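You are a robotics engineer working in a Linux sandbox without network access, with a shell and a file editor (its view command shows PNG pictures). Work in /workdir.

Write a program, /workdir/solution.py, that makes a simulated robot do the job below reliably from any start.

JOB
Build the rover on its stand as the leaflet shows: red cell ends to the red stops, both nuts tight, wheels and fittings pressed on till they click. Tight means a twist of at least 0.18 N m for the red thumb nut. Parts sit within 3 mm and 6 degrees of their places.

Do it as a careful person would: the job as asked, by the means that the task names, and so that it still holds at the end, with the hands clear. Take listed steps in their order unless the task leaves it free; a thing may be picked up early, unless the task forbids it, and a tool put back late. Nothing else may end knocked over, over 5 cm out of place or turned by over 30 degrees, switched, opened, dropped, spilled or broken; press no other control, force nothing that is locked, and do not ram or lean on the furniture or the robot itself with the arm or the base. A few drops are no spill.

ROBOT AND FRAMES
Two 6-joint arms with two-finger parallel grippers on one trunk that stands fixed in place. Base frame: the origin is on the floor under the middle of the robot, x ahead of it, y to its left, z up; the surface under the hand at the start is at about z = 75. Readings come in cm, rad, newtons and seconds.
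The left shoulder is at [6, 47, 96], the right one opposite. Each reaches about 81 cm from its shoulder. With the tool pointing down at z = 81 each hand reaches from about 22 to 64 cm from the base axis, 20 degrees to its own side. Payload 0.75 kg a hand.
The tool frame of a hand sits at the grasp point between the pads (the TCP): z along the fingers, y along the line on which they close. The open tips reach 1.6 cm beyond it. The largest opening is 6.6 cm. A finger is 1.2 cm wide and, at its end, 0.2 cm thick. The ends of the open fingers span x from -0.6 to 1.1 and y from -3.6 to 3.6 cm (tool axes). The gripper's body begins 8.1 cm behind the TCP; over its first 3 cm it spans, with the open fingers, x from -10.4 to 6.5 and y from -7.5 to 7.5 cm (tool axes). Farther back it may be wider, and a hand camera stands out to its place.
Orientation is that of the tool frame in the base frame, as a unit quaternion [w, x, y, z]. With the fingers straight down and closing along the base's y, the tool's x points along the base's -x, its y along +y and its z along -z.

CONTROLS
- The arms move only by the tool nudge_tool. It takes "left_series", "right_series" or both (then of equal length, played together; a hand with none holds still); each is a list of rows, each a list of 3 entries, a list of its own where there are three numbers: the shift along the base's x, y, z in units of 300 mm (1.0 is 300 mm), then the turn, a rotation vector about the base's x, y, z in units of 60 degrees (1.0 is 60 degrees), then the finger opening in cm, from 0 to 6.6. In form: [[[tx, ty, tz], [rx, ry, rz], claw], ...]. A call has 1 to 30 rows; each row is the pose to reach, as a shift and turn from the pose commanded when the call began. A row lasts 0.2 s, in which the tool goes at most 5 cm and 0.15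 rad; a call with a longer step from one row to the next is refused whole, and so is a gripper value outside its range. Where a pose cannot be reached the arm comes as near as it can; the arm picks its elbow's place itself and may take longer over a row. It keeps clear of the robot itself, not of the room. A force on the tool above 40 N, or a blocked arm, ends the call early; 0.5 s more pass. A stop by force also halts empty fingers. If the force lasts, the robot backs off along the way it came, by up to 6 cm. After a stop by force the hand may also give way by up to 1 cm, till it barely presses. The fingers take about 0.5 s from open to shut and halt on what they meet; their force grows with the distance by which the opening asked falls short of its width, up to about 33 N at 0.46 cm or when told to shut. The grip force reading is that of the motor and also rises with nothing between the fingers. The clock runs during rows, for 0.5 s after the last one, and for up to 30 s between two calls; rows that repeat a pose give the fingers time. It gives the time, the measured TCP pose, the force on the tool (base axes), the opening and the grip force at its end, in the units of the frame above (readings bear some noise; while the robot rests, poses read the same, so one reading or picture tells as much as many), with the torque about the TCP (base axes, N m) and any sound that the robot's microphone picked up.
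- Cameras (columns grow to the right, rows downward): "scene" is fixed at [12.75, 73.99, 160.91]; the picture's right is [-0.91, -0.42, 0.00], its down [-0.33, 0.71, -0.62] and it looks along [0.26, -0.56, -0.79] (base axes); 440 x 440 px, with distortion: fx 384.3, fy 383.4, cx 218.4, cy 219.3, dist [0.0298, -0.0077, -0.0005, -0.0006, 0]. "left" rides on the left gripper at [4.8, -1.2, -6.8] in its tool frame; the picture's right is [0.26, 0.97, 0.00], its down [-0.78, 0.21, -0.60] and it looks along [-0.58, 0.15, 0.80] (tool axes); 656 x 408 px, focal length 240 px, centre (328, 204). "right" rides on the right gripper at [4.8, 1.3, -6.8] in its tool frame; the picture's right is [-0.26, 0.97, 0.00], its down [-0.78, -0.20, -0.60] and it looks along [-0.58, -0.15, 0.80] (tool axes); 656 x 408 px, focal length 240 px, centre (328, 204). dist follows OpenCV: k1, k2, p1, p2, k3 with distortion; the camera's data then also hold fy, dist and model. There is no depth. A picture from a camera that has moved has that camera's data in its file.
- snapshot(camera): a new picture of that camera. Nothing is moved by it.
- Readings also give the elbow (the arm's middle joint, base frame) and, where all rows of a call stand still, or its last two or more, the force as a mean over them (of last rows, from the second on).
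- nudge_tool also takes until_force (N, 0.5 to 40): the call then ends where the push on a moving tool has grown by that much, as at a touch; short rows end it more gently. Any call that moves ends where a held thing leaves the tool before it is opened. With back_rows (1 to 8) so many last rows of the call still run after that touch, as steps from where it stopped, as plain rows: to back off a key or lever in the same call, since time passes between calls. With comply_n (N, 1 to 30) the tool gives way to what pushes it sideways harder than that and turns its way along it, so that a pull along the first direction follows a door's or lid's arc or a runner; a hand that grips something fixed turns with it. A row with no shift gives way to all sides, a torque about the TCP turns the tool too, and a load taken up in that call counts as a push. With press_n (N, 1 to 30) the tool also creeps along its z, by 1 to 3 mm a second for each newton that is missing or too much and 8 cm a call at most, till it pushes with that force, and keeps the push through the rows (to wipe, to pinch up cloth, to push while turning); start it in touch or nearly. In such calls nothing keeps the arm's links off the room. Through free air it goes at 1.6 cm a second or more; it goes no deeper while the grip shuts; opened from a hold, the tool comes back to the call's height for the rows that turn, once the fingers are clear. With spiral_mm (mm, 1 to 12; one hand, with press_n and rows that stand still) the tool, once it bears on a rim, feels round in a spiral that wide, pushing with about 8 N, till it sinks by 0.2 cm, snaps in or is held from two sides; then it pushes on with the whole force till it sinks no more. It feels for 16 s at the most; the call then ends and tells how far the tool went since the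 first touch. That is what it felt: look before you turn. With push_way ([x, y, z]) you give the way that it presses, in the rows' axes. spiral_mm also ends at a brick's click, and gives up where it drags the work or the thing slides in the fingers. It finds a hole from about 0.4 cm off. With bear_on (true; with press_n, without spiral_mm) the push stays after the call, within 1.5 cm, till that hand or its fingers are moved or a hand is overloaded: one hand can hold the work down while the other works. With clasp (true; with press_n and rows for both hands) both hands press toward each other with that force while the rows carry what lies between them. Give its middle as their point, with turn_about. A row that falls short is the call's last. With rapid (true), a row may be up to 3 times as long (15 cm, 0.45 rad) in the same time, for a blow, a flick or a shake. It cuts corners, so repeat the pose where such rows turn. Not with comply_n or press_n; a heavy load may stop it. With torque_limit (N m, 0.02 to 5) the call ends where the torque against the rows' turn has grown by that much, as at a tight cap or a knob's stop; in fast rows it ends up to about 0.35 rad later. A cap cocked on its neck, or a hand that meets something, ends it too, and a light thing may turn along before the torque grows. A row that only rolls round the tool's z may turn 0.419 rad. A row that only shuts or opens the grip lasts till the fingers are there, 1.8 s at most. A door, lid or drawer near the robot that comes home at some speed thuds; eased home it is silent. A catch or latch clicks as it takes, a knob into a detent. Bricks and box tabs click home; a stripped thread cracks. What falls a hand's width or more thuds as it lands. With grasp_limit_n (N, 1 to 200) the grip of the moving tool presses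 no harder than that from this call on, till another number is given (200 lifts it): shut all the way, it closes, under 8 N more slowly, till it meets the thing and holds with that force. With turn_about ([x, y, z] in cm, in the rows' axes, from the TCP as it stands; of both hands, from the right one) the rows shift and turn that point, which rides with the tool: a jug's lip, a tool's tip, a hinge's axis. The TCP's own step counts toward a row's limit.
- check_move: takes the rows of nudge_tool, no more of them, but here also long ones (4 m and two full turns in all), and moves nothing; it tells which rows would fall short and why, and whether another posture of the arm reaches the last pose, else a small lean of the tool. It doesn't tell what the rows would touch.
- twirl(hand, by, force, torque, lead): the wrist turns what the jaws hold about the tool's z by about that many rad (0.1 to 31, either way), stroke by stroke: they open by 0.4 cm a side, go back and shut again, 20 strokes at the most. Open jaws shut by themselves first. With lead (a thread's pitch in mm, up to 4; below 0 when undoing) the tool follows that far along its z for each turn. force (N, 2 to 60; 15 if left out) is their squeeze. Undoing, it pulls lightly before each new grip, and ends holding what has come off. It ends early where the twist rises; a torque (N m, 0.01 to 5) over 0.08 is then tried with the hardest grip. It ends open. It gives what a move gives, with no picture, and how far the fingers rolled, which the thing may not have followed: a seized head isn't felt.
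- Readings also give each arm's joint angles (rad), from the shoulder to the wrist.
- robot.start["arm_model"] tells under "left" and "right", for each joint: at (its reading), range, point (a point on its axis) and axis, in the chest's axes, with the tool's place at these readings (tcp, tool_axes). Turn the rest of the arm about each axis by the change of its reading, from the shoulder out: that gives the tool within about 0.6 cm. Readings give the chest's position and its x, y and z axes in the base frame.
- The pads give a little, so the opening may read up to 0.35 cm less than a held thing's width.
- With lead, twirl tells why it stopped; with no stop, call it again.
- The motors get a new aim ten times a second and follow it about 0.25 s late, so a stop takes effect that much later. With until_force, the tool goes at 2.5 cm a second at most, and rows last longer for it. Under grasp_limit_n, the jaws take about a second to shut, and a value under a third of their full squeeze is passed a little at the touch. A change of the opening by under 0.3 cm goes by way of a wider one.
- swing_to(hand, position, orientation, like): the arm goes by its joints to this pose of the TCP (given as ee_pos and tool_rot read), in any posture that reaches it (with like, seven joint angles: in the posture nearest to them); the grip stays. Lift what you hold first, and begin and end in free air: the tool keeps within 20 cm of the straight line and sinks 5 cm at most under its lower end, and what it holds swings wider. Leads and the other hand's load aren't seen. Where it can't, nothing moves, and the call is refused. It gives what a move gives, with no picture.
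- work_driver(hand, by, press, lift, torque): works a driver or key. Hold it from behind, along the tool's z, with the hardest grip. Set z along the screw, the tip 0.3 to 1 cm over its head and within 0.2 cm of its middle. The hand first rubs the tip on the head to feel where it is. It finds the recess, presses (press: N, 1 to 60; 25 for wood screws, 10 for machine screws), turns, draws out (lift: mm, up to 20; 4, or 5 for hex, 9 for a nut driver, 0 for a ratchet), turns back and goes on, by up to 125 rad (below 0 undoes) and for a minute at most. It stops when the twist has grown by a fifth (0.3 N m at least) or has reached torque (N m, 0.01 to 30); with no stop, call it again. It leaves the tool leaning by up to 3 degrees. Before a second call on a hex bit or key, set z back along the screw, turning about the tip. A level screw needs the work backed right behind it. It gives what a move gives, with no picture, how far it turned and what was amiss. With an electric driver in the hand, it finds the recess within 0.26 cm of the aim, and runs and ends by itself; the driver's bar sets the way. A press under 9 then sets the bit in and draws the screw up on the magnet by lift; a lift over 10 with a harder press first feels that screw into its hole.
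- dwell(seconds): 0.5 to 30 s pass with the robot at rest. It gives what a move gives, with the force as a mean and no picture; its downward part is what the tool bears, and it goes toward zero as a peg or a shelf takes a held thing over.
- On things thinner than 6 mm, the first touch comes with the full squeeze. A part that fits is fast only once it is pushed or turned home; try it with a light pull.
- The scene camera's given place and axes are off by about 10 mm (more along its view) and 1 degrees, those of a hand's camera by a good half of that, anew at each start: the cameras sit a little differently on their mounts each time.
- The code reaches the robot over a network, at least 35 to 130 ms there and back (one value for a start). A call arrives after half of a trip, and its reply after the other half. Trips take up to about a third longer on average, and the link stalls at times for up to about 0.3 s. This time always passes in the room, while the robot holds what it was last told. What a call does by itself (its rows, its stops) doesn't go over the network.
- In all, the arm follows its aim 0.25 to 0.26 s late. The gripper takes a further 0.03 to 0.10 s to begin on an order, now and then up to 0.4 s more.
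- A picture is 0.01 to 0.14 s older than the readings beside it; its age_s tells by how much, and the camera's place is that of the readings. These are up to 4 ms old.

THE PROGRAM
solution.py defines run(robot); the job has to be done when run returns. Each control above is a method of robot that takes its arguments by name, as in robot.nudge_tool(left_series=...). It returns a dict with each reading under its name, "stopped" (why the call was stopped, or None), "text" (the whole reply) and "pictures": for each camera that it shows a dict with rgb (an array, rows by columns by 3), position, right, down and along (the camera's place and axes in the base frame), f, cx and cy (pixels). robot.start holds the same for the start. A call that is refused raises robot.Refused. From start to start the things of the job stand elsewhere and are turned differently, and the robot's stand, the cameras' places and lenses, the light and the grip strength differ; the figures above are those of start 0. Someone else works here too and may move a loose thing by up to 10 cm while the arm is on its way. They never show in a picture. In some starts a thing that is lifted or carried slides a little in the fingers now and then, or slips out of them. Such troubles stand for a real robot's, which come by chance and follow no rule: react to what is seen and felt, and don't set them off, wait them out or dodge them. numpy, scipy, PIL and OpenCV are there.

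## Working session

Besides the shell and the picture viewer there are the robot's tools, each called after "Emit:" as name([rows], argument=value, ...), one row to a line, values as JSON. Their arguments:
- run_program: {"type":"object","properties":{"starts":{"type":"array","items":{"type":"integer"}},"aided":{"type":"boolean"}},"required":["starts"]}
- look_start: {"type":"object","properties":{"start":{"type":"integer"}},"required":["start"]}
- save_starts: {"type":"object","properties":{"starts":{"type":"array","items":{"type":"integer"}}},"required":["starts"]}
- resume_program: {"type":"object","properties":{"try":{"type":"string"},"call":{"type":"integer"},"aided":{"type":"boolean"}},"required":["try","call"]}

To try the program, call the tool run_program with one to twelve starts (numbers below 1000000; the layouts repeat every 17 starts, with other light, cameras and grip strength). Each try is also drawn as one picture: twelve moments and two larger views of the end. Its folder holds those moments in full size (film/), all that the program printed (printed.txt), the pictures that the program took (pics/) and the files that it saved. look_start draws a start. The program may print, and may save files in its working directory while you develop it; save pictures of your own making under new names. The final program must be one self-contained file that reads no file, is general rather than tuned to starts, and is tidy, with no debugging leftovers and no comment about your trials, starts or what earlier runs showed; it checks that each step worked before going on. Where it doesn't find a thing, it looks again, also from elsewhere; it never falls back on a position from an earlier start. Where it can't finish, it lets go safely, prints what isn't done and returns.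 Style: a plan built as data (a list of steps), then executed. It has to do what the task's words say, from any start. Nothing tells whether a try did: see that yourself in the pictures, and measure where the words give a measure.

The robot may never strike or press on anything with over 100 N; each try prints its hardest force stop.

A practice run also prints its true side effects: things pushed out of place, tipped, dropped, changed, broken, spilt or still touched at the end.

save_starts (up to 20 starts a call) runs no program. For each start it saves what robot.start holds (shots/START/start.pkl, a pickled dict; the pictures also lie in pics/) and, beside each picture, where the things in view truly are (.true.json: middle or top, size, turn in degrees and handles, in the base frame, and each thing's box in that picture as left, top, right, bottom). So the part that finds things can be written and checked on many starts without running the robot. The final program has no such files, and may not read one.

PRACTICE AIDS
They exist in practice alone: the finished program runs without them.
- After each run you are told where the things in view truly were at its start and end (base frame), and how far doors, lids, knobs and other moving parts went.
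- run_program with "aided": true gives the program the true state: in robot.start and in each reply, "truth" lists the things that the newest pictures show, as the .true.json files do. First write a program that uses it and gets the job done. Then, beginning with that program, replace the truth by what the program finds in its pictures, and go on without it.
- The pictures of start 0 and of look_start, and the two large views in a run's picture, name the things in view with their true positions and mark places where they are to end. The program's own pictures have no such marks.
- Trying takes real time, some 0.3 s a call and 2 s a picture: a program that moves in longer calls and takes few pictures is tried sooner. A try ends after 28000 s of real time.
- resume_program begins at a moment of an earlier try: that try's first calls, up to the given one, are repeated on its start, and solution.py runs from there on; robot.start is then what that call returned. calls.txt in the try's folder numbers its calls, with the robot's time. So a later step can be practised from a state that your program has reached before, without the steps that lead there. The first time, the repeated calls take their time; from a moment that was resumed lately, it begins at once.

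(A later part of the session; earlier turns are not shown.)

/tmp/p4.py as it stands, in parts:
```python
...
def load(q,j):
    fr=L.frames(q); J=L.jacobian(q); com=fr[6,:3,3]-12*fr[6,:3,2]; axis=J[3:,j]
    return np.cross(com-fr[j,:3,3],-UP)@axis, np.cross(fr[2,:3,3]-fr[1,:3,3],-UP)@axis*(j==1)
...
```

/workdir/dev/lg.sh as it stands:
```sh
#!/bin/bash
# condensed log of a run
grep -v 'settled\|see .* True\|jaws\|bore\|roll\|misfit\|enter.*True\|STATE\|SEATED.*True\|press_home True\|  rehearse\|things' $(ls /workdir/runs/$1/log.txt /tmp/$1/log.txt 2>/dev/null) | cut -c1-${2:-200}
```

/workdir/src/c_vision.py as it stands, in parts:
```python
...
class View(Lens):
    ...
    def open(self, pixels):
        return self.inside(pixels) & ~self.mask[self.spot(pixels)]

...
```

View /workdir/runs/030_start34/film.png

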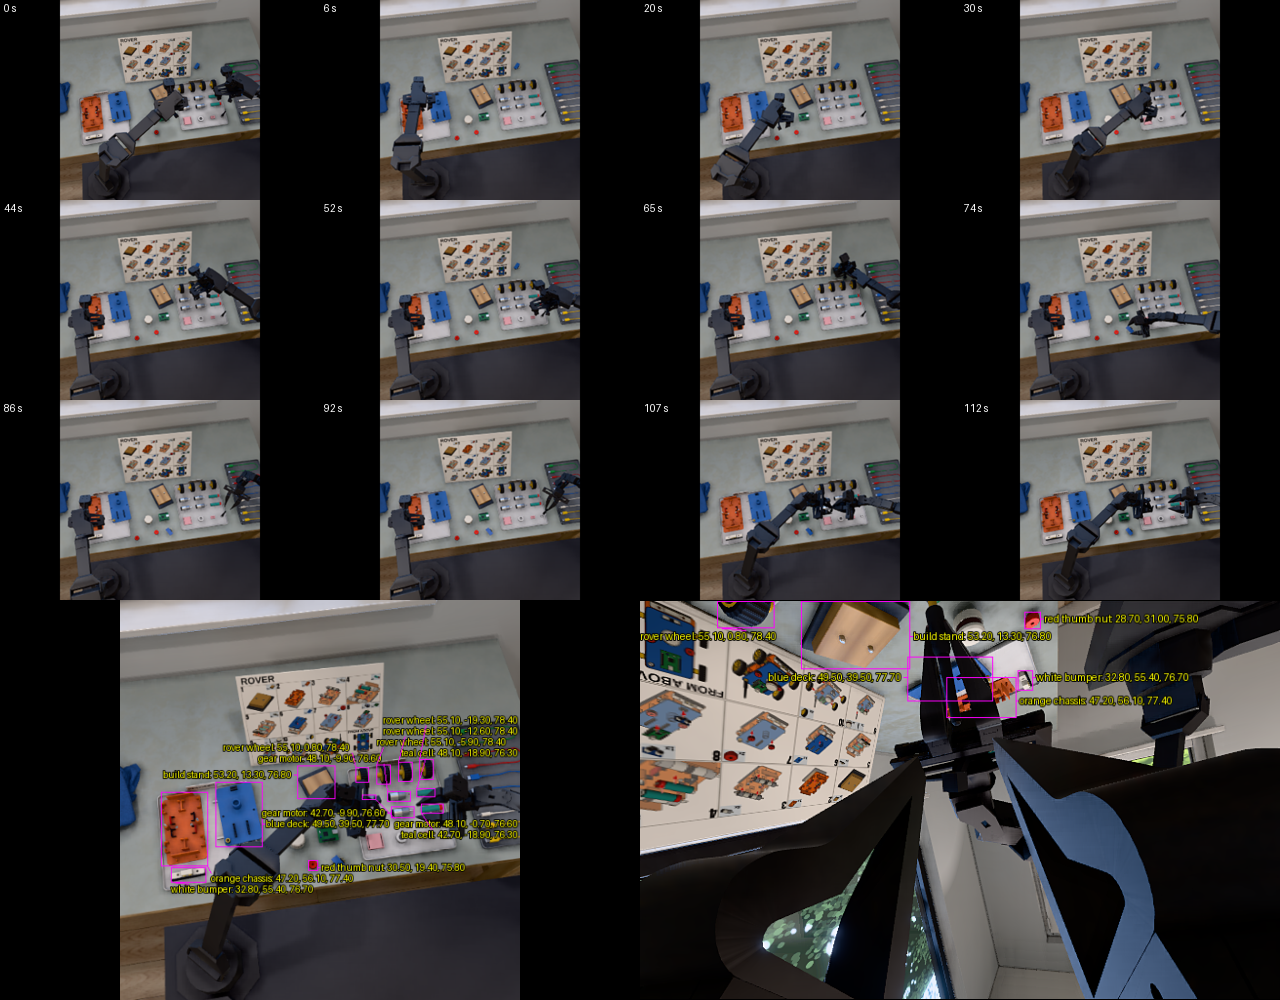

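Emit:
run_program(starts=[51,40,47,38])

```text
start 51: the program ran to its end; ended at 2005 s after 1538 calls; force stops 0; side effects: none; picture: runs/031_start51/film.png
truly, at the start (base frame, cm): build stand middle [53.2, 13.3, 76.8], turned -72.0 degrees; orange chassis middle [47.2, 56.1, 77.4], turned -87.0 degrees; blue deck middle [49.5, 39.5, 77.7], turned 96.0 degrees; gear motor middle [48.1, -0.7, 76.6], turned -173.0 degrees; gear motor middle [48.1, -9.9, 76.6], turned -173.0 degrees; gear motor middle [42.7, -0.7, 76.6], turned -173.0 degrees; gear motor middle [42.7, -9.9, 76.6], turned -173.0 degrees; teal cell middle [48.1, -18.9, 76.3], turned -161.0 degrees; teal cell middle [42.7, -18.9, 76.3], turned -161.0 degrees; rover wheel middle [55.1, -5.9, 78.4], turned -104.0 degrees; rover wheel middle [55.1, -12.6, 78.4], turned -104.0 degrees; rover wheel middle [55.1, -19.3, 78.4], turned -104.0 degrees; red thumb nut middle [28.7, 31.0, 75.8], turned 156.0 degrees; red thumb nut middle [30.5, 19.4, 75.8], turned 34.0 degrees; white bumper middle [32.8, 55.4, 76.7], turned -87.0 degrees; green rover board middle [39.2, 13.7, 76.1], turned -178.0 degrees
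truly, at the end (base frame, cm): orange chassis middle [50.9, 15.4, 79.8], turned 89.0 degrees; blue deck middle [49.9, 15.4, 82.2], turned 89.0 degrees; rover wheel middle [56.2, 22.9, 79.4], turned 0.0 degrees; rover wheel middle [56.0, 7.8, 79.4], turned 179.0 degrees; rover wheel middle [43.8, 23.1, 79.5], turned -1.0 degrees; rover wheel middle [43.7, 7.9, 79.4], turned 0.0 degrees; red thumb nut middle [50.0, 20.1, 81.9], turned -87.0 degrees; red thumb nut middle [49.9, 10.7, 81.9], turned 138.0 degrees; white bumper middle [60.7, 15.3, 79.6], turned 89.0 degrees; green rover board middle [44.5, 15.5, 82.5], turned 89.0 degrees; round laser scanner middle [52.3, 15.3, 84.7], turned 121.0 degrees; blue sonar sensor middle [58.2, 15.2, 82.9], turned 89.0 degrees; black aerial middle [41.8, 20.0, 85.8], turned 43.0 degrees; yellow lead middle [32.6, -44.8, 75.7]; white lead middle [40.8, -44.9, 75.7]; yellow plug middle [30.4, -34.7, 76.0], turned 180.0 degrees
[819] fit the sensor: the deck isn't seen
[825] fit the sensor: the deck isn't seen
[849] fit the sensor: the deck isn't seen
[1211] fit the front right wheel: the front right wheel doesn't go in
[1338] fit the front right wheel: the front right wheel doesn't go in
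BUILT

start 40: the program ran to its end; ended at 714 s after 568 calls; force stops 0; side effects: none; picture: runs/031_start40/film.png
truly, at the start (base frame, cm): build stand middle [54.7, 16.4, 76.8], turned -10.0 degrees; orange chassis middle [47.4, 51.3, 77.4], turned -90.0 degrees; blue deck middle [48.3, 37.5, 77.7], turned -90.0 degrees; gear motor middle [48.1, -5.7, 76.6], turned -174.0 degrees; gear motor middle [48.1, -14.9, 76.6], turned -174.0 degrees; gear motor middle [42.7, -5.7, 76.6], turned -174.0 degrees; gear motor middle [42.7, -14.9, 76.6], turned -174.0 degrees; teal cell middle [48.1, -23.9, 76.3], turned -162.0 degrees; teal cell middle [42.7, -23.9, 76.3], turned -162.0 degrees; rover wheel middle [55.1, -4.2, 78.4], turned -104.0 degrees; rover wheel middle [55.1, -10.9, 78.4], turned -104.0 degrees; rover wheel middle [55.1, -17.6, 78.4], turned -104.0 degrees; rover wheel middle [55.1, -24.3, 78.4], turned -104.0 degrees; red thumb nut middle [27.5, 45.4, 75.8], turned 16.0 degrees; red thumb nut middle [32.2, 16.2, 75.8], turned -160.0 degrees; white bumper middle [45.3, 62.0, 76.4], turned 8.0 degrees
truly, at the end (base frame, cm): build stand middle [51.5, 18.5, 76.8], turned 8.0 degrees; orange chassis middle [51.6, 17.6, 79.8], turned 8.0 degrees; blue deck middle [48.3, 37.5, 77.7], turned -90.0 degrees; gear motor middle [48.8, 11.8, 79.4], turned 98.0 degrees; gear motor middle [47.1, 24.1, 79.4], turned 98.0 degrees; gear motor middle [56.0, 12.8, 79.4], turned -82.0 degrees; gear motor middle [54.2, 25.1, 79.4], turned -82.0 degrees; teal cell middle [51.2, 20.4, 79.1], turned -82.0 degrees; teal cell middle [51.7, 16.5, 79.1], turned 99.0 degrees; rover wheel middle [55.7, -4.6, 78.4], turned -2.0 degrees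; rover wheel middle [55.6, -11.3, 78.4], turned -2.0 degrees; rover wheel middle [55.5, -18.0, 78.4], turned -2.0 degrees; rover wheel middle [55.4, -24.7, 78.4], turned 179.0 degrees; red thumb nut middle [27.5, 45.4, 75.8], turned 16.0 degrees; red thumb nut middle [32.2, 16.2, 75.8], turned -160.0 degrees; white bumper middle [45.3, 62.0, 76.4], turned 8.0 degrees
[542] fit the bumper: no grip takes the bumper to its place
[546] fit the bumper: no grip takes the bumper to its place
[550] fit the bumper: no grip takes the bumper to its place
[554] fit the bumper: no grip takes the bumper to its place
[558] fit the bumper: no grip takes the bumper to its place
[562] fit the bumper: no grip takes the bumper to its place
FAILED fit the bumper

start 47: the program ran to its end; ended at 1426 s after 935 calls; force stops 0; side effects: none; picture: runs/031_start47/film.png
truly, at the start (base frame, cm): build stand middle [47.5, 30.0, 76.8], turned -90.0 degrees; orange chassis middle [45.4, 67.6, 77.4], turned -80.0 degrees; blue deck middle [48.7, 54.1, 77.7], turned -80.0 degrees; gear motor middle [48.9, 9.1, 76.6], turned -145.0 degrees; gear motor middle [48.9, -0.1, 76.6], turned -145.0 degrees; gear motor middle [43.5, 9.1, 76.6], turned -145.0 degrees; gear motor middle [43.5, -0.1, 76.6], turned -145.0 degrees; teal cell middle [49.0, -9.1, 76.3], turned -133.0 degrees; teal cell middle [43.6, -9.1, 76.3], turned -133.0 degrees; rover wheel middle [55.9, 10.7, 78.4], turned -97.0 degrees; rover wheel middle [55.9, 4.0, 78.4], turned -97.0 degrees; rover wheel middle [55.9, -2.7, 78.4], turned -97.0 degrees; rover wheel middle [56.0, -9.4, 78.4], turned -97.0 degrees; red thumb nut middle [58.5, 40.6, 75.8], turned 77.0 degrees; red thumb nut middle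 [33.5, 37.3, 75.8], turned -75.0 degrees; white bumper middle [31.2, 65.0, 76.7], turned -80.0 degrees
truly, at the end (base frame, cm): orange chassis middle [48.3, 30.1, 79.8], turned 90.0 degrees; blue deck middle [47.4, 30.1, 82.2], turned 90.0 degrees; gear motor middle [53.6, 26.5, 79.5], turned -1.0 degrees; gear motor middle [41.2, 26.4, 79.5], turned 180.0 degrees; gear motor middle [53.6, 33.8, 79.5], turned 0.0 degrees; gear motor middle [41.2, 33.8, 79.5], turned 0.0 degrees; rover wheel middle [56.3, 10.7, 78.4], turned -177.0 degrees; rover wheel middle [56.3, 4.0, 78.4], turned 0.0 degrees; rover wheel middle [56.3, -2.6, 78.4], turned 1.0 degrees; rover wheel middle [56.4, -9.3, 78.4], turned 1.0 degrees; red thumb nut middle [47.4, 25.4, 81.9], turned -45.0 degrees; red thumb nut middle [47.4, 34.8, 81.9], turned 75.0 degrees; white bumper middle [58.2, 30.1, 79.6], turned 90.0 degrees; green rover board middle [42.0, 30.2, 82.5], turned 90.0 degrees; round laser scanner middle [31.9, 13.0, 77.3], turned -133.0 degrees; blue sonar sensor middle [55.7, 30.1, 83.1], turned 90.0 degrees
[539] fit the right nut: the nut isn't seen in the fingers
[760] fit the antenna: the antenna isn't seen in the fingers
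[841] fit the antenna: the antenna isn't where it was
[860] fit the antenna: the fingers missed the antenna
[880] fit the antenna: the antenna isn't where it was
[900] fit the antenna: the antenna isn't where it was
[926] fit the antenna: the fingers missed the antenna
FAILED fit the antenna

start 38: the program ran to its end; ended at 1635 s after 1167 calls; force stops 0; side effects: none; picture: runs/031_start38/film.png
truly, at the start (base frame, cm): build stand middle [45.3, 25.3, 76.8], turned -138.0 degrees; orange chassis middle [52.3, 56.3, 77.4], turned -90.0 degrees; blue deck middle [53.3, 42.5, 77.7], turned -90.0 degrees; gear motor middle [53.1, -0.7, 76.6], turned -174.0 degrees; gear motor middle [53.1, -9.9, 76.6], turned -174.0 degrees; gear motor middle [47.7, -0.7, 76.6], turned -174.0 degrees; gear motor middle [47.7, -9.9, 76.6], turned -174.0 degrees; teal cell middle [53.1, -18.9, 76.3], turned -162.0 degrees; teal cell middle [47.7, -18.9, 76.3], turned -162.0 degrees; rover wheel middle [60.1, 0.8, 78.4], turned -104.0 degrees; rover wheel middle [60.1, -5.9, 78.4], turned -104.0 degrees; rover wheel middle [60.1, -12.6, 78.4], turned -104.0 degrees; rover wheel middle [60.1, -19.3, 78.4], turned -104.0 degrees; red thumb nut middle [30.9, 54.1, 75.8], turned -34.0 degrees; red thumb nut middle [61.2, 30.1, 75.8], turned -60.0 degrees; white bumper middle [36.8, 57.1, 76.7], turned -90.0 degrees
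truly, at the end (base frame, cm): orange chassis middle [44.5, 26.0, 79.8], turned -138.0 degrees; blue deck middle [45.1, 25.3, 82.2], turned -139.0 degrees; gear motor middle [38.3, 27.5, 79.4], turned 133.0 degrees; rover wheel middle [35.4, 24.8, 79.4], turned 133.0 degrees; rover wheel middle [46.6, 35.0, 79.4], turned -48.0 degrees; rover wheel middle [43.7, 15.6, 79.4], turned 133.0 degrees; rover wheel middle [54.9, 25.8, 79.4], turned -47.0 degrees; red thumb nut middle [41.6, 22.1, 81.9], turned 35.0 degrees; red thumb nut middle [48.6, 28.4, 81.9], turned -78.0 degrees; white bumper middle [37.9, 33.3, 79.6], turned -138.0 degrees; green rover board middle [48.7, 21.2, 82.5], turned -139.0 degrees; round laser scanner middle [43.5, 27.1, 84.7], turned -143.0 degrees; blue sonar sensor middle [39.6, 31.5, 83.0], turned -138.0 degrees; black aerial middle [47.1, 16.1, 85.8], turned -24.0 degrees; yellow lead middle [37.6, -44.8, 75.7]; yellow plug middle [35.4, -34.6, 76.0], turned 180.0 degrees
[828] fit the antenna: the antenna isn't seen in the other hand
BUILT
```

```bash
cd /workdir; dev/lg.sh 031_start51 150 | head -120
```

```text
[22 54s] burden 16.6 [53.63 13.76] -162
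[22 54s] burden 22.7 [53.63 13.76] 18
[22 54s] burden 6.2 [50.35 16.05] 178
[22 54s] burden 2.1 [50.35 16.05] -2
[22 54s] burden 5.3 [49.64 14.1 ] 178
[22 54s] burden 2.2 [49.64 14.1 ] -2
[22 54s] burden 6.5 [51.93 17.38] 178
[22 54s] burden 2.3 [51.93 17.38] -2
[22 54s] route board [39.56 14.14 76.  ] left grip 0 lean 2 relay [29.  82.  75.2]
[36 107s] route stand [53.57 13.78 76.8 ] left grip 5 lean 8 relay None
[68 146s] drawn [ 0.09 -0.   -0.05 -0.   -0.01 -0.03] [-3.42  2.31  0.06] -18
[68 146s] route chassis [47.14 56.86 77.02] left grip 6 lean 1 relay None
[98 181s] enter (0, 0) False
[105 186s] enter (0, 0) False
[112 191s] enter [0.12 0.  ] False
[130 206s] route motor [42.94 -0.23 76.66] left grip 1 lean 16 relay None
[165 246s] route motor [48.33 -0.15 76.64] left grip 5 lean 22 relay None
[192 276s] enter (0, 0) False
[210 290s]   see motor False q0.55 sh1.00 n149 d [0. 0. 0.] [0. 0. 0.]
[212 292s] enter (0, 0) False
[232 309s] route motor [42.97 -9.37 76.71] left grip 5 lean 29 relay None
[272 351s] route motor [48.31 -9.27 76.75] left grip 9 lean 37 relay None
[312 393s] route cell [ 43.01 -18.37  76.29] right grip 4 lean 13 relay [42.88 -2.67 76.35]
[328 422s] route cell [43.06  0.64 76.58] left grip 0 lean 20 relay None
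[357 456s] enter (0, 0) False
[374 471s] enter (0, 0) False
[390 484s] route cell [ 48.56 -18.38  76.3 ] right grip 1 lean 14 relay [42.88 -2.67 76.35]
[406 513s] route cell [42.88  0.57 76.28] left grip 0 lean 19 relay None
[436 552s] route bumper [32.74 56.21 76.36] left grip 5 lean 13 relay None
[464 592s]    ! nudge_tool None ['heard: snap']
[468 596s] route deck [49.59 40.25 77.49] left grip 11 lean 1 relay None
[500 635s] route nut [28.75 31.69 75.62] left grip 0 lean 1 relay None
[514 658s]   see nut False q0.55 sh1.00 n135 d [0. 0. 0.] [0. 0. 0.]
[520 663s]   see nut False q0.50 sh1.00 n132 d [0. 0. 0.] [0. 0. 0.]
[520 663s]   see nut False q0.50 sh1.00 n132 d [0. 0. 0.] [0. 0. 0.]
[520 663s]   see nut False q0.50 sh1.00 n132 d [0. 0. 0.] [0. 0. 0.]
[632 876s] route nut [30.57 20.04 75.8 ] left grip 0 lean 1 relay None
[775 1125s] route sensor [ 70.84 -12.59  75.8 ] right grip 62 lean 52 relay [ 44.18 -20.24  76.19]
[790 1158s] route sensor [ 43.64 -18.72  76.44] right grip 28 lean 38 relay [45.05  0.58 76.19]
[805 1187s] route sensor [43.52  0.65 76.25] left grip 26 lean 42 relay None
[819 1216s] TROUBLE fit the sensor the deck isn't seen approach < mount
[825 1221s] TROUBLE fit the sensor the deck isn't seen approach < mount
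[838 1243s] route sensor [43.71  0.53 76.17] left grip 24 lean 42 relay None
[849 1263s]   see deck None q1.37 sh0.16 n13 d [0. 0. 0.] [0. 0. 0.]
[849 1263s] TROUBLE fit the sensor the deck isn't seen approach < mount
[862 1286s] route sensor [43.6   0.99 75.84] left grip 25 lean 41 relay None
[893 1322s]    ! nudge_tool None ['heard: snap']
[894 1322s]    ! nudge_tool None ['heard: pop']
[897 1325s] route board [28.67 81.78 75.87] left grip 0 lean 1 relay None
[908 1345s]   see board False q0.47 sh0.99 n388 d [0. 0. 0.] [0. 0. 0.]
[908 1345s]   see board False q0.47 sh0.99 n388 d [0. 0. 0.] [0. 0. 0.]
[908 1345s]   see board False q0.47 sh0.99 n388 d [0. 0. 0.] [0. 0. 0.]
[910 1347s]   see board False q0.48 sh0.99 n387 d [0. 0. 0.] [0. 0. 0.]
[910 1347s]   see board False q0.48 sh0.99 n387 d [0. 0. 0.] [0. 0. 0.]
[910 1347s]   see board False q0.48 sh0.99 n387 d [0. 0. 0.] [0. 0. 0.]
[912 1348s]   see board False q0.49 sh0.99 n387 d [0. 0. 0.] [0. 0. 0.]
[912 1348s]   see board False q0.49 sh0.99 n387 d [0. 0. 0.] [0. 0. 0.]
[912 1348s]   see board False q0.49 sh0.99 n387 d [0. 0. 0.] [0. 0. 0.]
[914 1350s]   see board False q0.49 sh0.99 n387 d [0. 0. 0.] [0. 0. 0.]
[914 1350s]   see board False q0.49 sh0.99 n387 d [0. 0. 0.] [0. 0. 0.]
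[914 1350s]   see board False q0.49 sh0.99 n386 d [0. 0. 0.] [0. 0. 0.]
[916 1353s]    ! nudge_tool None ['heard: snap']
[920 1356s] route antenna [ 35.24 -20.43  79.96] right grip 22 lean 54 relay None
[931 1375s] route antenna [35.85 -0.14 94.01] left grip 10 lean 42 relay None
[955 1410s]    ! nudge_tool None ['heard: snap']
[959 1413s] route lidar [38.44 23.75 76.9 ] left grip 6 lean 32 relay None
[981 1450s] enter (0, 0) False
[992 1460s]    ! nudge_tool None ['heard: snap']
[996 1463s] route wheel [55.36  1.46 78.52] left grip 1 lean 40 relay None
[1026 1505s]    ! nudge_tool None ['heard: snap']
[1030 1508s] route wheel [55.52 -5.28 78.52] right grip 2 lean 25 relay [42.92  2.88 78.38]
[1046 1534s] route wheel [43.    1.19 78.59] left grip 30 lean 16 relay None
[1071 1564s] enter (0, 0) False
[1080 1571s]   see deck None q0.77 sh0.15 n23 d [0. 0. 0.] [0. 0. 0.]
[1082 1572s]   see deck None q0.91 sh0.15 n21 d [0. 0. 0.] [0. 0. 0.]
[1082 1572s] enter (0, 0) False
[1093 1581s] enter [0.12 0.  ] False
[1099 1586s]   see deck None q0.66 sh0.16 n24 d [0. 0. 0.] [0. 0. 0.]
[1101 1587s]   see deck None q0.79 sh0.15 n20 d [0. 0. 0.] [0. 0. 0.]
[1101 1587s] enter [-0.12  0.  ] False
[1103 1588s]   see deck None q0.93 sh0.15 n21 d [0. 0. 0.] [0. 0. 0.]
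[1111 1596s]   see deck None q0.84 sh0.15 n22 d [0. 0. 0.] [0. 0. 0.]
[1113 1597s]   see deck None q0.81 sh0.16 n21 d [0. 0. 0.] [0. 0. 0.]
[1113 1597s] enter [0.   0.12] False
[1121 1603s] enter [-0.   -0.12] False
[1127 1606s]   see deck None q0.72 sh0.15 n17 d [0. 0. 0.] [0. 0. 0.]
[1127 1606s] enter [0.14 0.14] False
[1142 1620s]   see deck None q0.66 sh0.16 n24 d [0. 0. 0.] [0. 0. 0.]
[1144 1621s] enter [-0.14 -0.14] False
[1154 1629s]   see deck None q0.69 sh0.17 n18 d [0. 0. 0.] [0. 0. 0.]
[1154 1629s] enter [-0.14  0.14] False
[1162 1635s] enter [ 0.14 -0.14] False
[1174 1645s] enter [0.27 0.  ] False
[1185 1654s]   see deck None q0.72 sh0.16 n21 d [0. 0. 0.] [0. 0. 0.]
[1185 1654s] enter [-0.27  0.  ] False
[1187 1655s]   see deck None q0.69 sh0.15 n22 d [0. 0. 0.] [0. 0. 0.]
[1193 1661s]   see deck None q0.74 sh0.16 n21 d [0. 0. 0.] [0. 0. 0.]
[1195 1662s] enter [0.   0.27] False
[1211 1676s] enter [-0.   -0.27] False
[1211 1676s] TROUBLE fit the front right wheel the front right wheel doesn't go in mount
[1227 1689s]   see deck None q0.66 sh0.16 n23 d [0. 0. 0.] [0. 0. 0.]
[1229 1690s]   see deck None q0.67 sh0.15 n21 d [0. 0. 0.] [0. 0. 0.]
[1229 1690s] enter (0, 0) False
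[1236 1696s]   see deck None q0.70 sh0.15 n24 d [0. 0. 0.] [0. 0. 0.]
[1238 1697s] enter (0, 0) False
[1245 1702s]   see deck None q0.58 sh0.15 n24 d [0. 0. 0.] [0. 0. 0.]
[1245 1702s] enter [0.12 0.  ] False
[1255 1710s] enter [-0.12  0.  ] False
[1257 1711s]   see deck None q0.59 sh0.15 n24 d [0. 0. 0.] [0. 0. 0.]
[1261 1715s]   see deck None q0.64 sh0.15 n19 d [0. 0. 0.] [0. 0. 0.]
[1263 1716s] enter [0.   0.12] False
[1268 1720s]   see deck None q0.71 sh0.15 n22 d [0. 0. 0.] [0. 0. 0.]
[1270 1722s] enter [-0.   -0.12] False
[1278 1728s]   see deck None q0.84 sh0.15 n22 d [0. 0. 0.] [0. 0. 0.]
[1280 1729s] enter [0.14 0.14] False
[1290 1737s] enter [-0.14 -0.14] False
[1299 1744s] enter [-0.14  0.14] False
[1307 1750s] enter [ 0.14 -0.14] False
[1315 1757s]   see deck None q0.64 sh0.15 n24 d [0. 0. 0.] [0. 0. 0.]
[1317 1758s]   see deck None q0.70 sh0.16 n24 d [0. 0. 0.] [0. 0. 0.]
```

View /workdir/runs/031_start51/film.png

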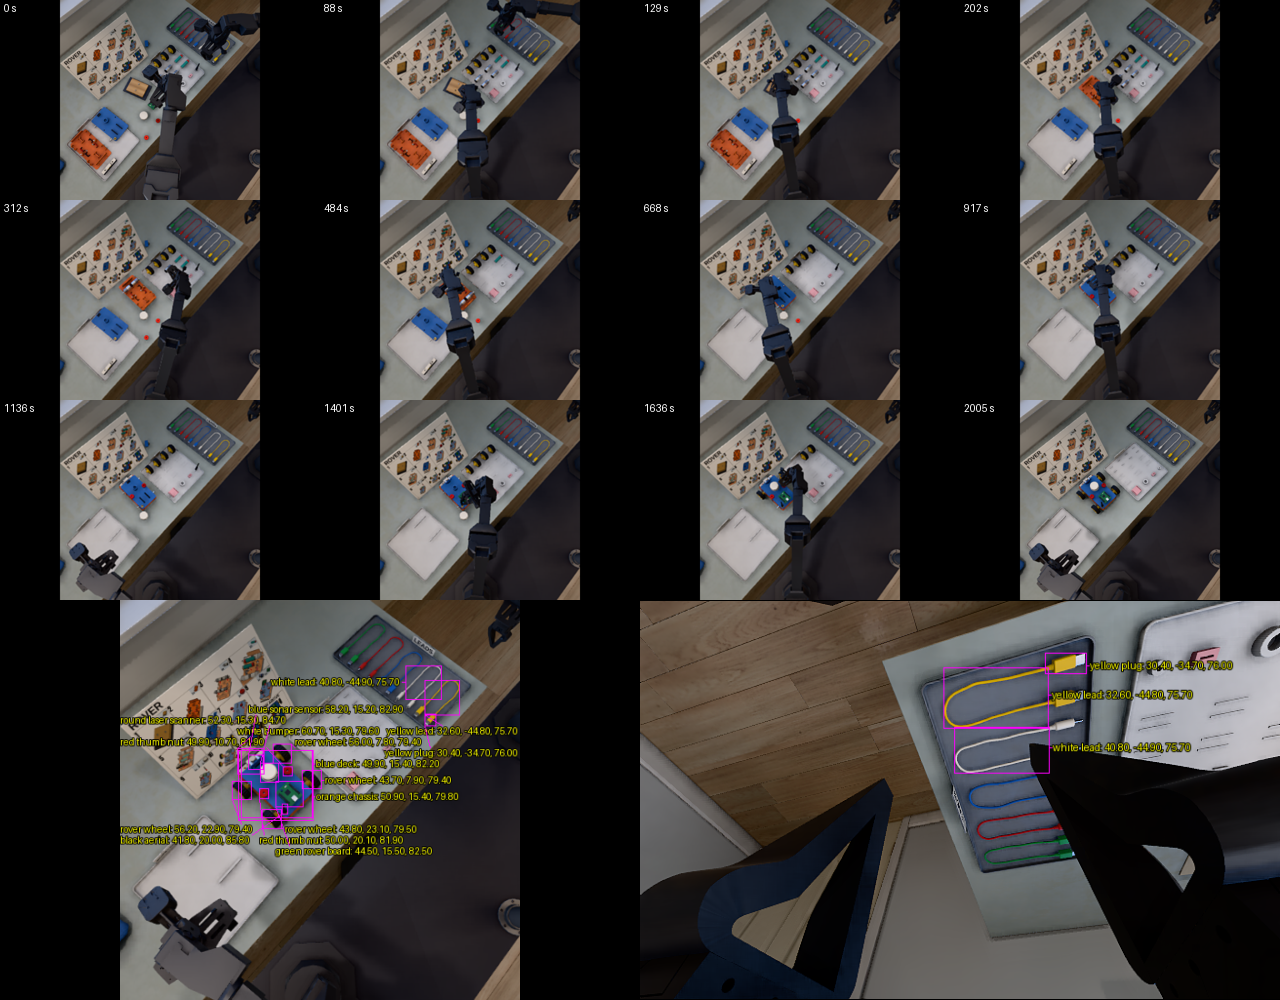

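```bash
cd /workdir; L=runs/031_start51/log.txt; awk -F'[][ ]' '$2>=876 && $2<=897' $L | cut -c1-150; grep -h "heard" runs/031_*/log.txt | grep -v snap; python - <<'EOF'
import pickle
f=open('runs/031_start51/replies.pkl','rb')
while 1:
    try: n,k,kw,r=pickle.load(f)
    except EOFError: break
    if 886<=n<=896: print(n,k,r.get('left_ee_pos'),r.get('left_contact_force'),r.get('left_torque'),r.get('heard'), len(kw.get('left_series',[])), [round(x*30,2) for x in kw['left_series'][-1][0]] if 'left_series' in kw else '')
EOF
```

```text
[876 1306s]   see deck True q1.11 sh0.55 n283 d [-0.09  0.11 -0.04] [-0.1 -0.2  0.5]
[876 1306s]   see sensor True q1.55 sh0.99 n163 d [-0.18 -0.1  -0.06] [ 0.2 -0.1  0.3]
[878 1308s]   see deck True q0.78 sh0.39 n247 d [-0.01 -0.   -0.01] [-0.  -0.1  0.1]
[878 1308s]   see sensor True q1.29 sh1.00 n161 d [-0.01  0.   -0.01] [ 0.  -0.2 -0.1]
[880 1310s]   see deck True q0.77 sh0.37 n241 d [-0.01  0.   -0.01] [ 0.  -0.1  0.1]
[880 1310s]   see sensor True q1.40 sh1.00 n154 d [ 0.01  0.01 -0.01] [-0.3  0.1 -0.1]
[887 1316s]   settled [ 0.07 -0.03  0.06] [ 0.  -0.3 -0.2] F [ 0.6  0.9 -1.3]
[888 1318s]   bore [-0.02  0.06 -0.18] [0.1 0.2 0.1] F [-0.2 -0.8  1.8] gap 4.38
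[889 1318s]   see deck True q0.78 sh0.34 n239 d [-0.02  0.02  0.  ] [-0.  -0.   0.1]
[889 1318s]   see sensor True q1.37 sh0.99 n161 d [ 0.01  0.01 -0.  ] [-0.3  0.1 -0.2]
[889 1318s]   misfit 0.53 0.12 0.5 off seat [-0.11 -0.06  0.53] [-0.4 -0.3 -0. ]
[890 1319s]   bore [-0.09  0.05 -0.31] [0.1 0.3 0. ] F [-2.4  1.7  1.2] gap 4.38
[891 1319s]   see deck True q0.75 sh0.33 n240 d [-0.01  0.    0.01] [-0. -0.  0.]
[891 1319s]   see sensor True q1.24 sh1.00 n163 d [-0.   -0.01  0.  ] [ 0.2 -0.   0.1]
[891 1319s]   misfit 0.32 0.07 0.2 off seat [-0.04 -0.07  0.32] [ 0.1 -0.2  0.1]
[892 1320s]   bore [-0.15  0.08 -0.31] [-0.2  0.3  0.1] F [-1.6  1.   1.3] gap 4.38
[893 1322s]    ! nudge_tool None ['heard: snap']
[893 1322s]   bore [-0.09  0.06 -0.25] [ 0.2  0.4 -0.1] F [1.  0.6 0.8] gap 4.38
[893 1322s] press_home True
[893 1322s] enter (0, 0) True
[894 1322s]    ! nudge_tool None ['heard: pop']
[895 1323s]   jaws left (5.4,) gap 5.4
[897 1325s]   see deck True q1.01 sh0.80 n491 d [-0.1   0.02 -0.  ] [-0.3 -0.1 -0. ]
[897 1325s]   see sensor True q1.47 sh1.00 n106 d [-0.16  0.   -0.02] [ 0.  -1.1 -0.2]
[897 1325s]   misfit 0.01 0.11 0.5 off seat [ 0.08 -0.08  0.01] [-0.3  0.4  0.2]
[897 1325s] SEATED sensor True off seat [ 0.08 -0.08  0.01] [-0.3  0.4  0.2]
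[897 1325s] STATE fit the board
[897 1325s] route board [28.67 81.78 75.87] left grip 0 lean 1 relay None
[703 1048s]    ! nudge_tool None ['heard: pop']
[894 1322s]    ! nudge_tool None ['heard: pop']
886 nudge_tool [57.09, 17.74, 84.73] [3.0, -1.8, -1.3] [0.05, 0.04, 0.04] None 2 [-0.07, 0.01, -0.03]
887 nudge_tool [56.93, 17.78, 84.6] [0.6, 0.9, -1.3] [-0.01, -0.01, -0.02] None 2 [-0.13, 0.09, -0.73]
888 nudge_tool [57.03, 17.75, 84.29] [-0.2, -0.8, 1.8] [0.04, 0.03, -0.03] None 3 [-0.15, 0.16, -1.42]
889 snapshot None None None None 0 
890 nudge_tool [57.08, 17.73, 84.09] [-2.4, 1.7, 1.2] [-0.02, 0.04, 0.05] None 3 [0.41, 0.02, 0.12]
891 snapshot None None None None 0 
892 nudge_tool [57.15, 17.71, 83.89] [-1.6, 1.0, 1.3] [0.06, 0.05, 0.0] None 3 [-0.1, 0.08, -0.39]
893 nudge_tool [57.1, 17.77, 83.71] [1.0, 0.6, 0.8] [-0.07, -0.03, 0.01] snap 3 [-0.3, -0.1, -0.36]
894 nudge_tool [57.15, 17.76, 83.72] [1.6, -0.5, -0.8] [0.04, 0.05, 0.07] pop 1 [0.34, -0.2, 1.16]
895 nudge_tool [57.16, 17.76, 83.75] [0.7, -0.8, 0.0] [0.0, 0.01, 0.0] None 1 [0.0, 0.0, 0.0]
896 nudge_tool [54.06, 17.69, 86.93] [3.5, -2.1, -2.6] [-0.02, -0.01, 0.0] None 4 [-3.43, -0.09, 3.58]
```

```bash
cd /workdir; cat src/b_parts.py; cat dev/show.py
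```

```text
# ---------------------------------------------------------------- the things on the table

SIGNS = (1, -1)
LYING = rot_y(PI / 2)


def guide(xs, ys, zs, material, lead_x=0.0, lead_y=0.0):
    """A wall whose first x and y faces are bevelled at the top."""
    top = (xs[0] + np.sign(xs[1] - xs[0]) * lead_x, xs[1]), (ys[0] + np.sign(ys[1] - ys[0]) * lead_y, ys[1])
    return Solid([*itertools.product(xs, ys, (zs[0], zs[1] - 0.18)), *itertools.product(*top, zs[1:])], material)


def stand_shape():
    pins = [lathe([(0, 0.375), (0.6, 0.375), (0.9, 0.22)], "metal", 0, 2.2 * s) for s in SIGNS]
    return [slab((-7.5, 7.5), (-5, 5), (-2.7, -1.76), 0.15, "slate"),
            slab((-5.53, 5.53), (-4.21, 4.21), (-1.76, 0), 0.1, "wood"), *pins]


def chassis_shape():
    holes = [rod((0, 0.4), 0.43, "open", 0, 2.2 * s) for s in SIGNS]
    solids = [slab((-9.49, 11.4), (-5.8, 5.8), (0, 0.4), 1.0, "orange", holes)]
    for a in SIGNS:
        solids += [box((9.23 * a, 9.5 * a), (-4, 4), (0.4, 2.89), "orange"), rod((0.4, 2.95), 0.7, "orange", 0, 4.7 * a),
                   lathe([(2.95, 0.29), (3.81, 0.29), (4.0, 0.2)], "metal", 0, 4.7 * a),
                   lathe([(0.4, 0.3), (1.38, 0.3), (1.5, 0.21)], "orange", 10.5, 2.8 * a),
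                   box((6.2 * a - 1.35, 6.2 * a + 1.35), (-0.2, 0.2), (0.4, 1.59), "orange")]
        for b in SIGNS:
            solids.append(guide((2 * a - 1.23, 2 * a + 1.23), (3.35 * b, 3.69 * b), (0.4, 2.1),
                                "red" if a == b else "black", lead_y=0.12))
            for c in SIGNS:
                xs = (6.2 * a + 1.35 * c, 6.2 * a + 1.65 * c)
                solids += [guide(xs, (0.2 * b, b), (0.4, 2.1), "orange", 0.12),
                           guide(xs, (4.6 * b, 5.55 * b), (0.4, 2.1), "orange", 0.12),
                           guide((6.2 * a + 0.41 * c, xs[1]), (5.55 * b, 5.8 * b), (0.4, 2.11), "orange", 0.12, 0.12),
                           guide((2 * a + 0.98 * c, 2 * a + 1.23 * c), (2.41 * b, 3.35 * b), (0.4, 1.46), "black", 0.1)]
    return solids


def motor_shape():
    return [rod((0, 0.44), 1.2, "black"), rod((0.44, 3.04), 1.21, "metal"), rod((3.04, 5.13), 1.245, "steel"),
            rod((5.13, 5.39), 0.355, "steel"), rod((5.39, 6.72), 0.28, "metal")]


def cell_shape():
    return [rod((0, 5.45), 0.9, "teal"), rod((5.45, 6.39), 0.9, "red"), rod((6.39, 6.5), 0.42, "metal")]


def bumper_shape():
    holes = [rod((0, 1.37), 0.31, "open", 0, 2.8 * s) for s in SIGNS]
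    lamps = [rod((0.79, 1.0), 0.42, "yellow").at(shift(0, 0.8 * s, 2.19) @ LYING) for s in SIGNS]
    strip = lathe([(-4.88, 0.2), (-4.52, 0.45), (4.52, 0.45), (4.88, 0.2)], "black").at(shift(1, 0, 0.69) @ rot_x(PI / 2))
    return [slab((-0.78, 0.9), (-4.79, 4.79), (0, 1.37), 0.4, "white", holes),
            slab((-0.72, 0.79), (-1.59, 1.59), (1.37, 2.64), 0.15, "white"), strip, *lamps]


def deck_shape():
    holes = [rod((0, 0.3), 0.35, "open", 0, 4.7 * s) for s in SIGNS]
    headers = [box((-7.6, -3.22), (1.75 * s, 2.28 * s), (0.3, 1.14), "black") for s in SIGNS]
    return [slab((-9.5, 9.5), (-5.6, 5.6), (0.05, 0.3), 1.0, "blue", holes), *headers,
            rod((0.3, 2.81), 1.29, "blue", 2.4, 0, [rod((1.75, 2.81), 0.83, "blue", 2.4, 0)]),
            box((7.65, 8.8), (-1.08, 1.08), (0.3, 1.19), "slate"),
            rod((0.3, 1.5), 0.66, "yellow", -8.22, 4.5, [rod((0.3, 1.5), 0.4, "open", -8.22, 4.5)])]


def nut_shape():
    knob = [(0.6, 1.2), (0.7, 1.28), (1.5, 1.28), (1.6, 1.19)]
    return [lathe(knob, "red", holes=[rod((0.6, 1.6), 0.32, "red")]), rod((0, 0.6), 0.8, "red")]


def sensor_shape():
    eyes = [rod((-0.46, 0.74), 0.8, "metal").at(shift(0, 1.32 * s, 2.15) @ LYING) for s in SIGNS]
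    return [box((-0.62, -0.46), (-2.25, 2.25), (1.1, 3.2), "blue"), box((-0.6, 0.55), (-0.9, 0.9), (0.72, 1.1), "black"),
            box((-0.03, 0.03), (-0.71, 0.71), (0, 0.72), "yellow"), *eyes]


def board_shape():
    solids = [box((-3, 3), (-2.4, 2.4), (1.11, 1.27), "green"), box((-3, -1.6), (-0.62, 0.62), (1.27, 2.2), "metal"),
              box((-0.1, 1.28), (-0.69, 0.69), (1.27, 1.38), "black"), rod((1.27, 1.89), 0.3, "slate", 2.19, 0.82),
              box((2.03, 2.28), (-1.13, -0.43), (1.27, 1.56), "metal")]
    for s in SIGNS:
        solids += [box((-2.03, 2.03), (1.76 * s, 2.22 * s), (1.27, 1.84), "black"),
                   box((-2.03, 2.03), (1.87 * s, 2.13 * s), (0.7, 1.11), "black"),
                   box((-1.95, 1.95), (1.97 * s, 2.03 * s), (0, 0.7), "faint")]
    return solids


def antenna_shape():
    return [rod((0, 0.84), 0.29, "faint"), lathe([(0.84, 0.6), (3.45, 0.6), (3.85, 0.414)], "black"),
            lathe([(3.85, 0.414), (8.54, 0.317), (8.68, 0.13)], "black")]


def lidar_shape():
    return [rod((0, 0.95), 0.8, "white"), rod((0.95, 2.23), 2.38, "white"), rod((2.23, 3.0), 2.2, "slate"),
            lathe([(3.0, 2.38), (3.48, 2.38), (3.8, 2.14)], "white")]


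def wheel_shape():
    return [rod((0, 1.2), 0.77, "yellow"), rod((1.2, 3.41), 2.22, "yellow"),
            lathe([(1.22, 2.65), (1.48, 2.94), (3.1, 2.94), (3.39, 2.65)], "black")]


class Kind:
    """A sort of thing. Its key material draws the eye; downs are the sides it can lie on, the usual one first."""

    def __init__(self, name, count, solids, key, clarity, downs, is_round=False, raised=0.2, flatness=(0.5, 5)):
        self.name, self.count, self.solids, self.key, self.round = name, count, solids, CODE[key], is_round
        self.raised, self.flatness, self.clarity = raised, flatness, clarity
        corners = np.concatenate([solid.corners for solid in solids])
        self.low, self.high = corners.min(0), corners.max(0)
        self.middle, self.size = (self.low + self.high) / 2, norm(self.high - self.low) / 2
        self.hull = Solid(corners[ConvexHull(corners).vertices], "open")
        self.points, self.normals, self.materials = skin(solids, max(0.3, self.size / 28))
        self.sample = thinned(self.points + 50 * self.materials[:, None], self.size / 14)
        self.fine, self.coarse = (self.points[thinned(self.points, spacing)] for spacing in (0.4, 1.3))
        biggest = max(solids, key=lambda solid: solid.radius)
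        self.pivot = {"chassis": np.zeros(3), "motor": np.array([0, 0, 2.6]), "cell": self.middle}.get(name, biggest.centre)
        self.rests = []
        for down in downs:
            lying = pose(axes=turn_onto(unit(down), [0, 0, -1]))
            self.rests.append(shift(z=-carry(lying, corners)[:, 2].min()) @ lying)

    def twins(self, where):
        """The pose turned end for end, if that looks much the same."""
        if self.round and abs(where[2, 2]) > 0.9 or self.name == "stand":
            return []
        pivot = carry(where, self.pivot)
        return [pose(pivot) @ rot_z(PI) @ pose(-pivot) @ where]


UNDER, OVER, FRONT, BACK, FLANK = (0, 0, -1), (0, 0, 1), (1, 0, 0), (-1, 0, 0), (0, 1, 0)
STAND = Kind("stand", 1, stand_shape(), "wood", 0.69, [UNDER], raised=0, flatness=(0.05, 0.2))
CHASSIS = Kind("chassis", 1, chassis_shape(), "orange", 0.54, [UNDER, OVER], raised=0.4, flatness=(0.3, 1))
DECK = Kind("deck", 1, deck_shape(), "blue", 0.54, [UNDER, OVER], raised=0.9)
WHEEL = Kind("wheel", 4, wheel_shape(), "black", 0.67, [FRONT, OVER, (0.5, 0, -1)], True, 0.4, (0.3, 3))
CELL = Kind("cell", 2, cell_shape(), "teal", 0.5, [FRONT, UNDER], True, 0.4, (0.3, 3))
MOTOR = Kind("motor", 4, motor_shape(), "metal", 0.66, [FRONT, UNDER], True, 0.4, (0.3, 3))
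BOARD = Kind("board", 1, board_shape(), "green", 0.54, [UNDER, OVER])
NUT = Kind("nut", 2, nut_shape(), "red", 0.77, [UNDER, OVER, FRONT], True)
BUMPER = Kind("bumper", 1, bumper_shape(), "black", 0.52, [UNDER, BACK, FRONT, OVER], raised=0.4)
LIDAR = Kind("lidar", 1, lidar_shape(), "white", 0.64, [UNDER, OVER, FRONT], True)
SENSOR = Kind("sensor", 1, sensor_shape(), "blue", 0.46, [FRONT, BACK, UNDER, OVER, FLANK])
ANTENNA = Kind("antenna", 1, antenna_shape(), "black", 0.76, [UNDER, FRONT], True, 0.4)
KIT = STAND, CHASSIS, DECK, WHEEL, CELL, MOTOR, BOARD, NUT, BUMPER, LIDAR, SENSOR, ANTENNA
# show.py run call [call...] : the pictures of those calls with the fits made in them
exec(open('/workdir/dev/tools.py').read())
def stream(p):
    with open(p,'rb') as f:
        while True:
            try: yield pickle.load(f)
            except EOFError: return
def getview(run,c,V={}):
    if run not in V: V[run]={v[0]:v for v in stream(f'/workdir/runs/{run}/views.pkl')}
    c=min(V[run],key=lambda k:abs(k-c)); _,side,png,cam,tool,gap=V[run][c]
    v=View(dict(rgb=cv2.imdecode(png,1),f=240.2,cx=328,cy=204),cam); v.blockers=placed(fingers(gap)+knuckles(gap),tool); v.tool=tool; v.call=c; v.gap=gap
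    return v
KINDS={k.name:k for k in list(globals().values()) if isinstance(k,Kind)}
if __name__=='__main__':
    run=sys.argv[1]; F=pickle.load(open(f'/workdir/runs/{run}/fits.pkl','rb')); ims=[]
    for a in sys.argv[2:]:
        raw=a[-1]=='.'; a=a.strip('.'); c,_,only=a.partition(':'); v=getview(run,int(c))
        last={f[1]+str(np.round(f[3][:3,3]/2)):f for f in F if f[0]==v.call}
        S=[s for f in last.values() if only in f[1] for s in placed(KINDS[f[1]].solids,v.camera@f[3])]
        O=[s for f in last.values() if only not in f[1] for s in placed(KINDS[f[1]].solids,v.camera@f[3])]
        ims.append(draw(v,S or [box((0,1),(0,1),(0,1),'red')],O,scale=520 if only else 0.8,crop=None if only else [0,0,656,408],text=str(v.call),raw=raw))
    montage(ims,2 if len(ims)<5 else 3)
```

```bash
cd /workdir; grep -c "pop" runs/031_*/log.txt; cat > dev/rp.py <<'EOF'
import pickle,sys
f=open(f'/workdir/runs/{sys.argv[1]}/replies.pkl','rb'); a,b=int(sys.argv[2]),int(sys.argv[3])
while 1:
    try: n,k,kw,r=pickle.load(f)
    except EOFError: break
    if a<=n<=b and k!='snapshot':
        s='left' if 'left_series' in kw else 'right'
        print(n,s[0],r.get(s+'_ee_pos'),r.get(s+'_contact_force'),r.get(s+'_torque'),r.get(s+'_finger_gap'),r.get('heard') or '', len(kw.get(s+'_series',[])), [round(x*30,2) for x in kw[s+'_series'][-1][0]])
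EOF
L=runs/031_start47/log.txt; awk -F'[][ ]' '$2>=690 && $2<=707' $L | cut -c1-150; python dev/rp.py 031_start47 696 706; grep -n "sensor" runs/031_start38/log.txt | grep -v "see " | cut -c1-150
```

```text
runs/031_start38/log.txt:0
runs/031_start40/log.txt:0
runs/031_start47/log.txt:1
runs/031_start51/log.txt:1
[690 1037s]   see deck True q1.17 sh0.27 n44 d [-0.04  0.01  0.02] [ 0.4 -0.1  0.2]
[690 1037s]   see sensor True q0.74 sh0.99 n146 d [-0.01 -0.   -0.  ] [-0.4 -0.6 -0.2]
[692 1038s]   see deck True q1.03 sh0.29 n45 d [-0.03 -0.01 -0.02] [-0.1  0.2 -0.3]
[692 1038s]   see sensor True q0.78 sh1.00 n145 d [ 0.01  0.01 -0.01] [-1.3  0.5 -1.1]
[695 1041s]   settled [-0.   -0.03 -0.04] [ 0.  0. -0.] F [ 2.1 -2.4 -2.4]
[696 1042s]   bore [-0.04 -0.11 -0.22] [ 0.1  0.1 -0.5] F [-4.5  1.6  5.3] gap 4.39
[697 1042s]   see deck True q0.87 sh0.27 n50 d [-0.06  0.    0.01] [ 0.   0.1 -0.2]
[697 1042s]   see sensor True q0.82 sh0.97 n134 d [-0.05 -0.   -0.01] [-0.4 -2.9 -0.1]
[697 1042s]   misfit 0.63 0.15 3.3 off seat [-0.18  0.11  0.63] [ 0.1 -3.1  1. ]
[698 1044s]   bore [-0.21  0.01 -0.25] [ 0.4  0.4 -0.2] F [-1.6  1.3  1.7] gap 4.39
[699 1044s]   see deck True q1.06 sh0.28 n42 d [-0.03 -0.02 -0.06] [-0.1  0.1 -0.1]
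[699 1044s]   see sensor True q0.85 sh0.96 n131 d [ 0.03  0.   -0.01] [ 0.2  0.5 -0. ]
[699 1044s]   misfit 0.29 0.08 0.4 off seat [ 0.08 -0.01  0.29] [-0.4  0.1 -0.1]
[700 1045s]   bore [-0.21  0.03 -0.31] [0.  0.2 0.1] F [ 2.8 -0.9  2.4] gap 4.39
[701 1046s]   bore [-0.21  0.02 -0.37] [0.1 0.3 0. ] F [ 2.8 -0.9  3.6] gap 4.39
[702 1047s]    ! nudge_tool None ['heard: snap']
[702 1047s]   bore [-0.23  0.02 -0.34] [0.1 0.5 0. ] F [ 4.9 -1.6  2.4] gap 4.39
[702 1047s] press_home True
[702 1047s] enter (0, 0) True
[703 1048s]    ! nudge_tool None ['heard: pop']
[704 1049s]   jaws left (5.4,) gap 5.36
[706 1050s]   see deck True q1.10 sh0.37 n153 d [-0.07  0.02  0.01] [-0.  -0.1 -0. ]
[706 1050s]   see sensor True q1.43 sh0.96 n87 d [-0.08  0.03  0.03] [-2.  -0.1  0. ]
[706 1050s]   misfit 0.03 0.31 2.1 off seat [ 0.29 -0.02  0.03] [ 1.  -0.5  1.7]
696 l [54.45, 29.32, 85.51] [-4.5, 1.6, 5.3] [0.07, 0.09, -0.06] 4.39  3 [-0.15, 0.03, -1.61]
698 l [54.79, 29.29, 85.24] [-1.6, 1.3, 1.7] [-0.04, -0.12, 0.05] 4.39  3 [0.46, 0.23, -0.13]
700 l [54.76, 29.25, 85.16] [2.8, -0.9, 2.4] [-0.01, -0.02, -0.03] 4.39  3 [-0.59, -0.23, -0.55]
701 l [54.76, 29.26, 85.09] [2.8, -0.9, 3.6] [-0.02, 0.0, -0.06] 4.39  3 [-0.0, -0.01, -0.12]
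702 l [54.77, 29.25, 84.93] [4.9, -1.6, 2.4] [-0.02, 0.07, 0.02] 4.39 snap 3 [-0.0, -0.01, -0.12]
703 l [54.77, 29.26, 84.92] [0.1, -0.7, -0.1] [-0.01, 0.03, -0.04] 4.39 pop 1 [0.57, 0.03, 1.06]
704 l [54.77, 29.27, 84.93] [-0.9, -0.1, -0.8] [-0.01, 0.03, -0.03] 5.36  1 [0.0, 0.0, 0.0]
705 l [51.41, 29.51, 87.79] [2.9, -1.2, -2.8] [-0.07, 0.0, 0.0] 5.36  4 [-3.8, 0.02, 2.97]
2:[22 58s] things stand 5.5 [46.1 25.2 76.8]; chassis 3.4 [53.  56.4 77.5]; deck 3.0 [54.  42.5 77.9]; nut 3.0 [31.6 54.  75.8]; bumper 4.1 [37.5 57.2
4:[22 58s]   rehearse sensor g1.8 h1.1
6:[22 58s]   rehearse sensor g2.4 h5.8
8:[22 58s]   rehearse sensor g1.8 h1.1
709:[733 1087s] STATE fit the sensor
710:[733 1087s] route sensor [65.81 11.95 75.56] left grip 69 lean 49 relay None
739:[759 1123s] SEATED sensor True off seat [ 0.11 -0.09 -0.  ] [-0.1  0.7  0.3]
```

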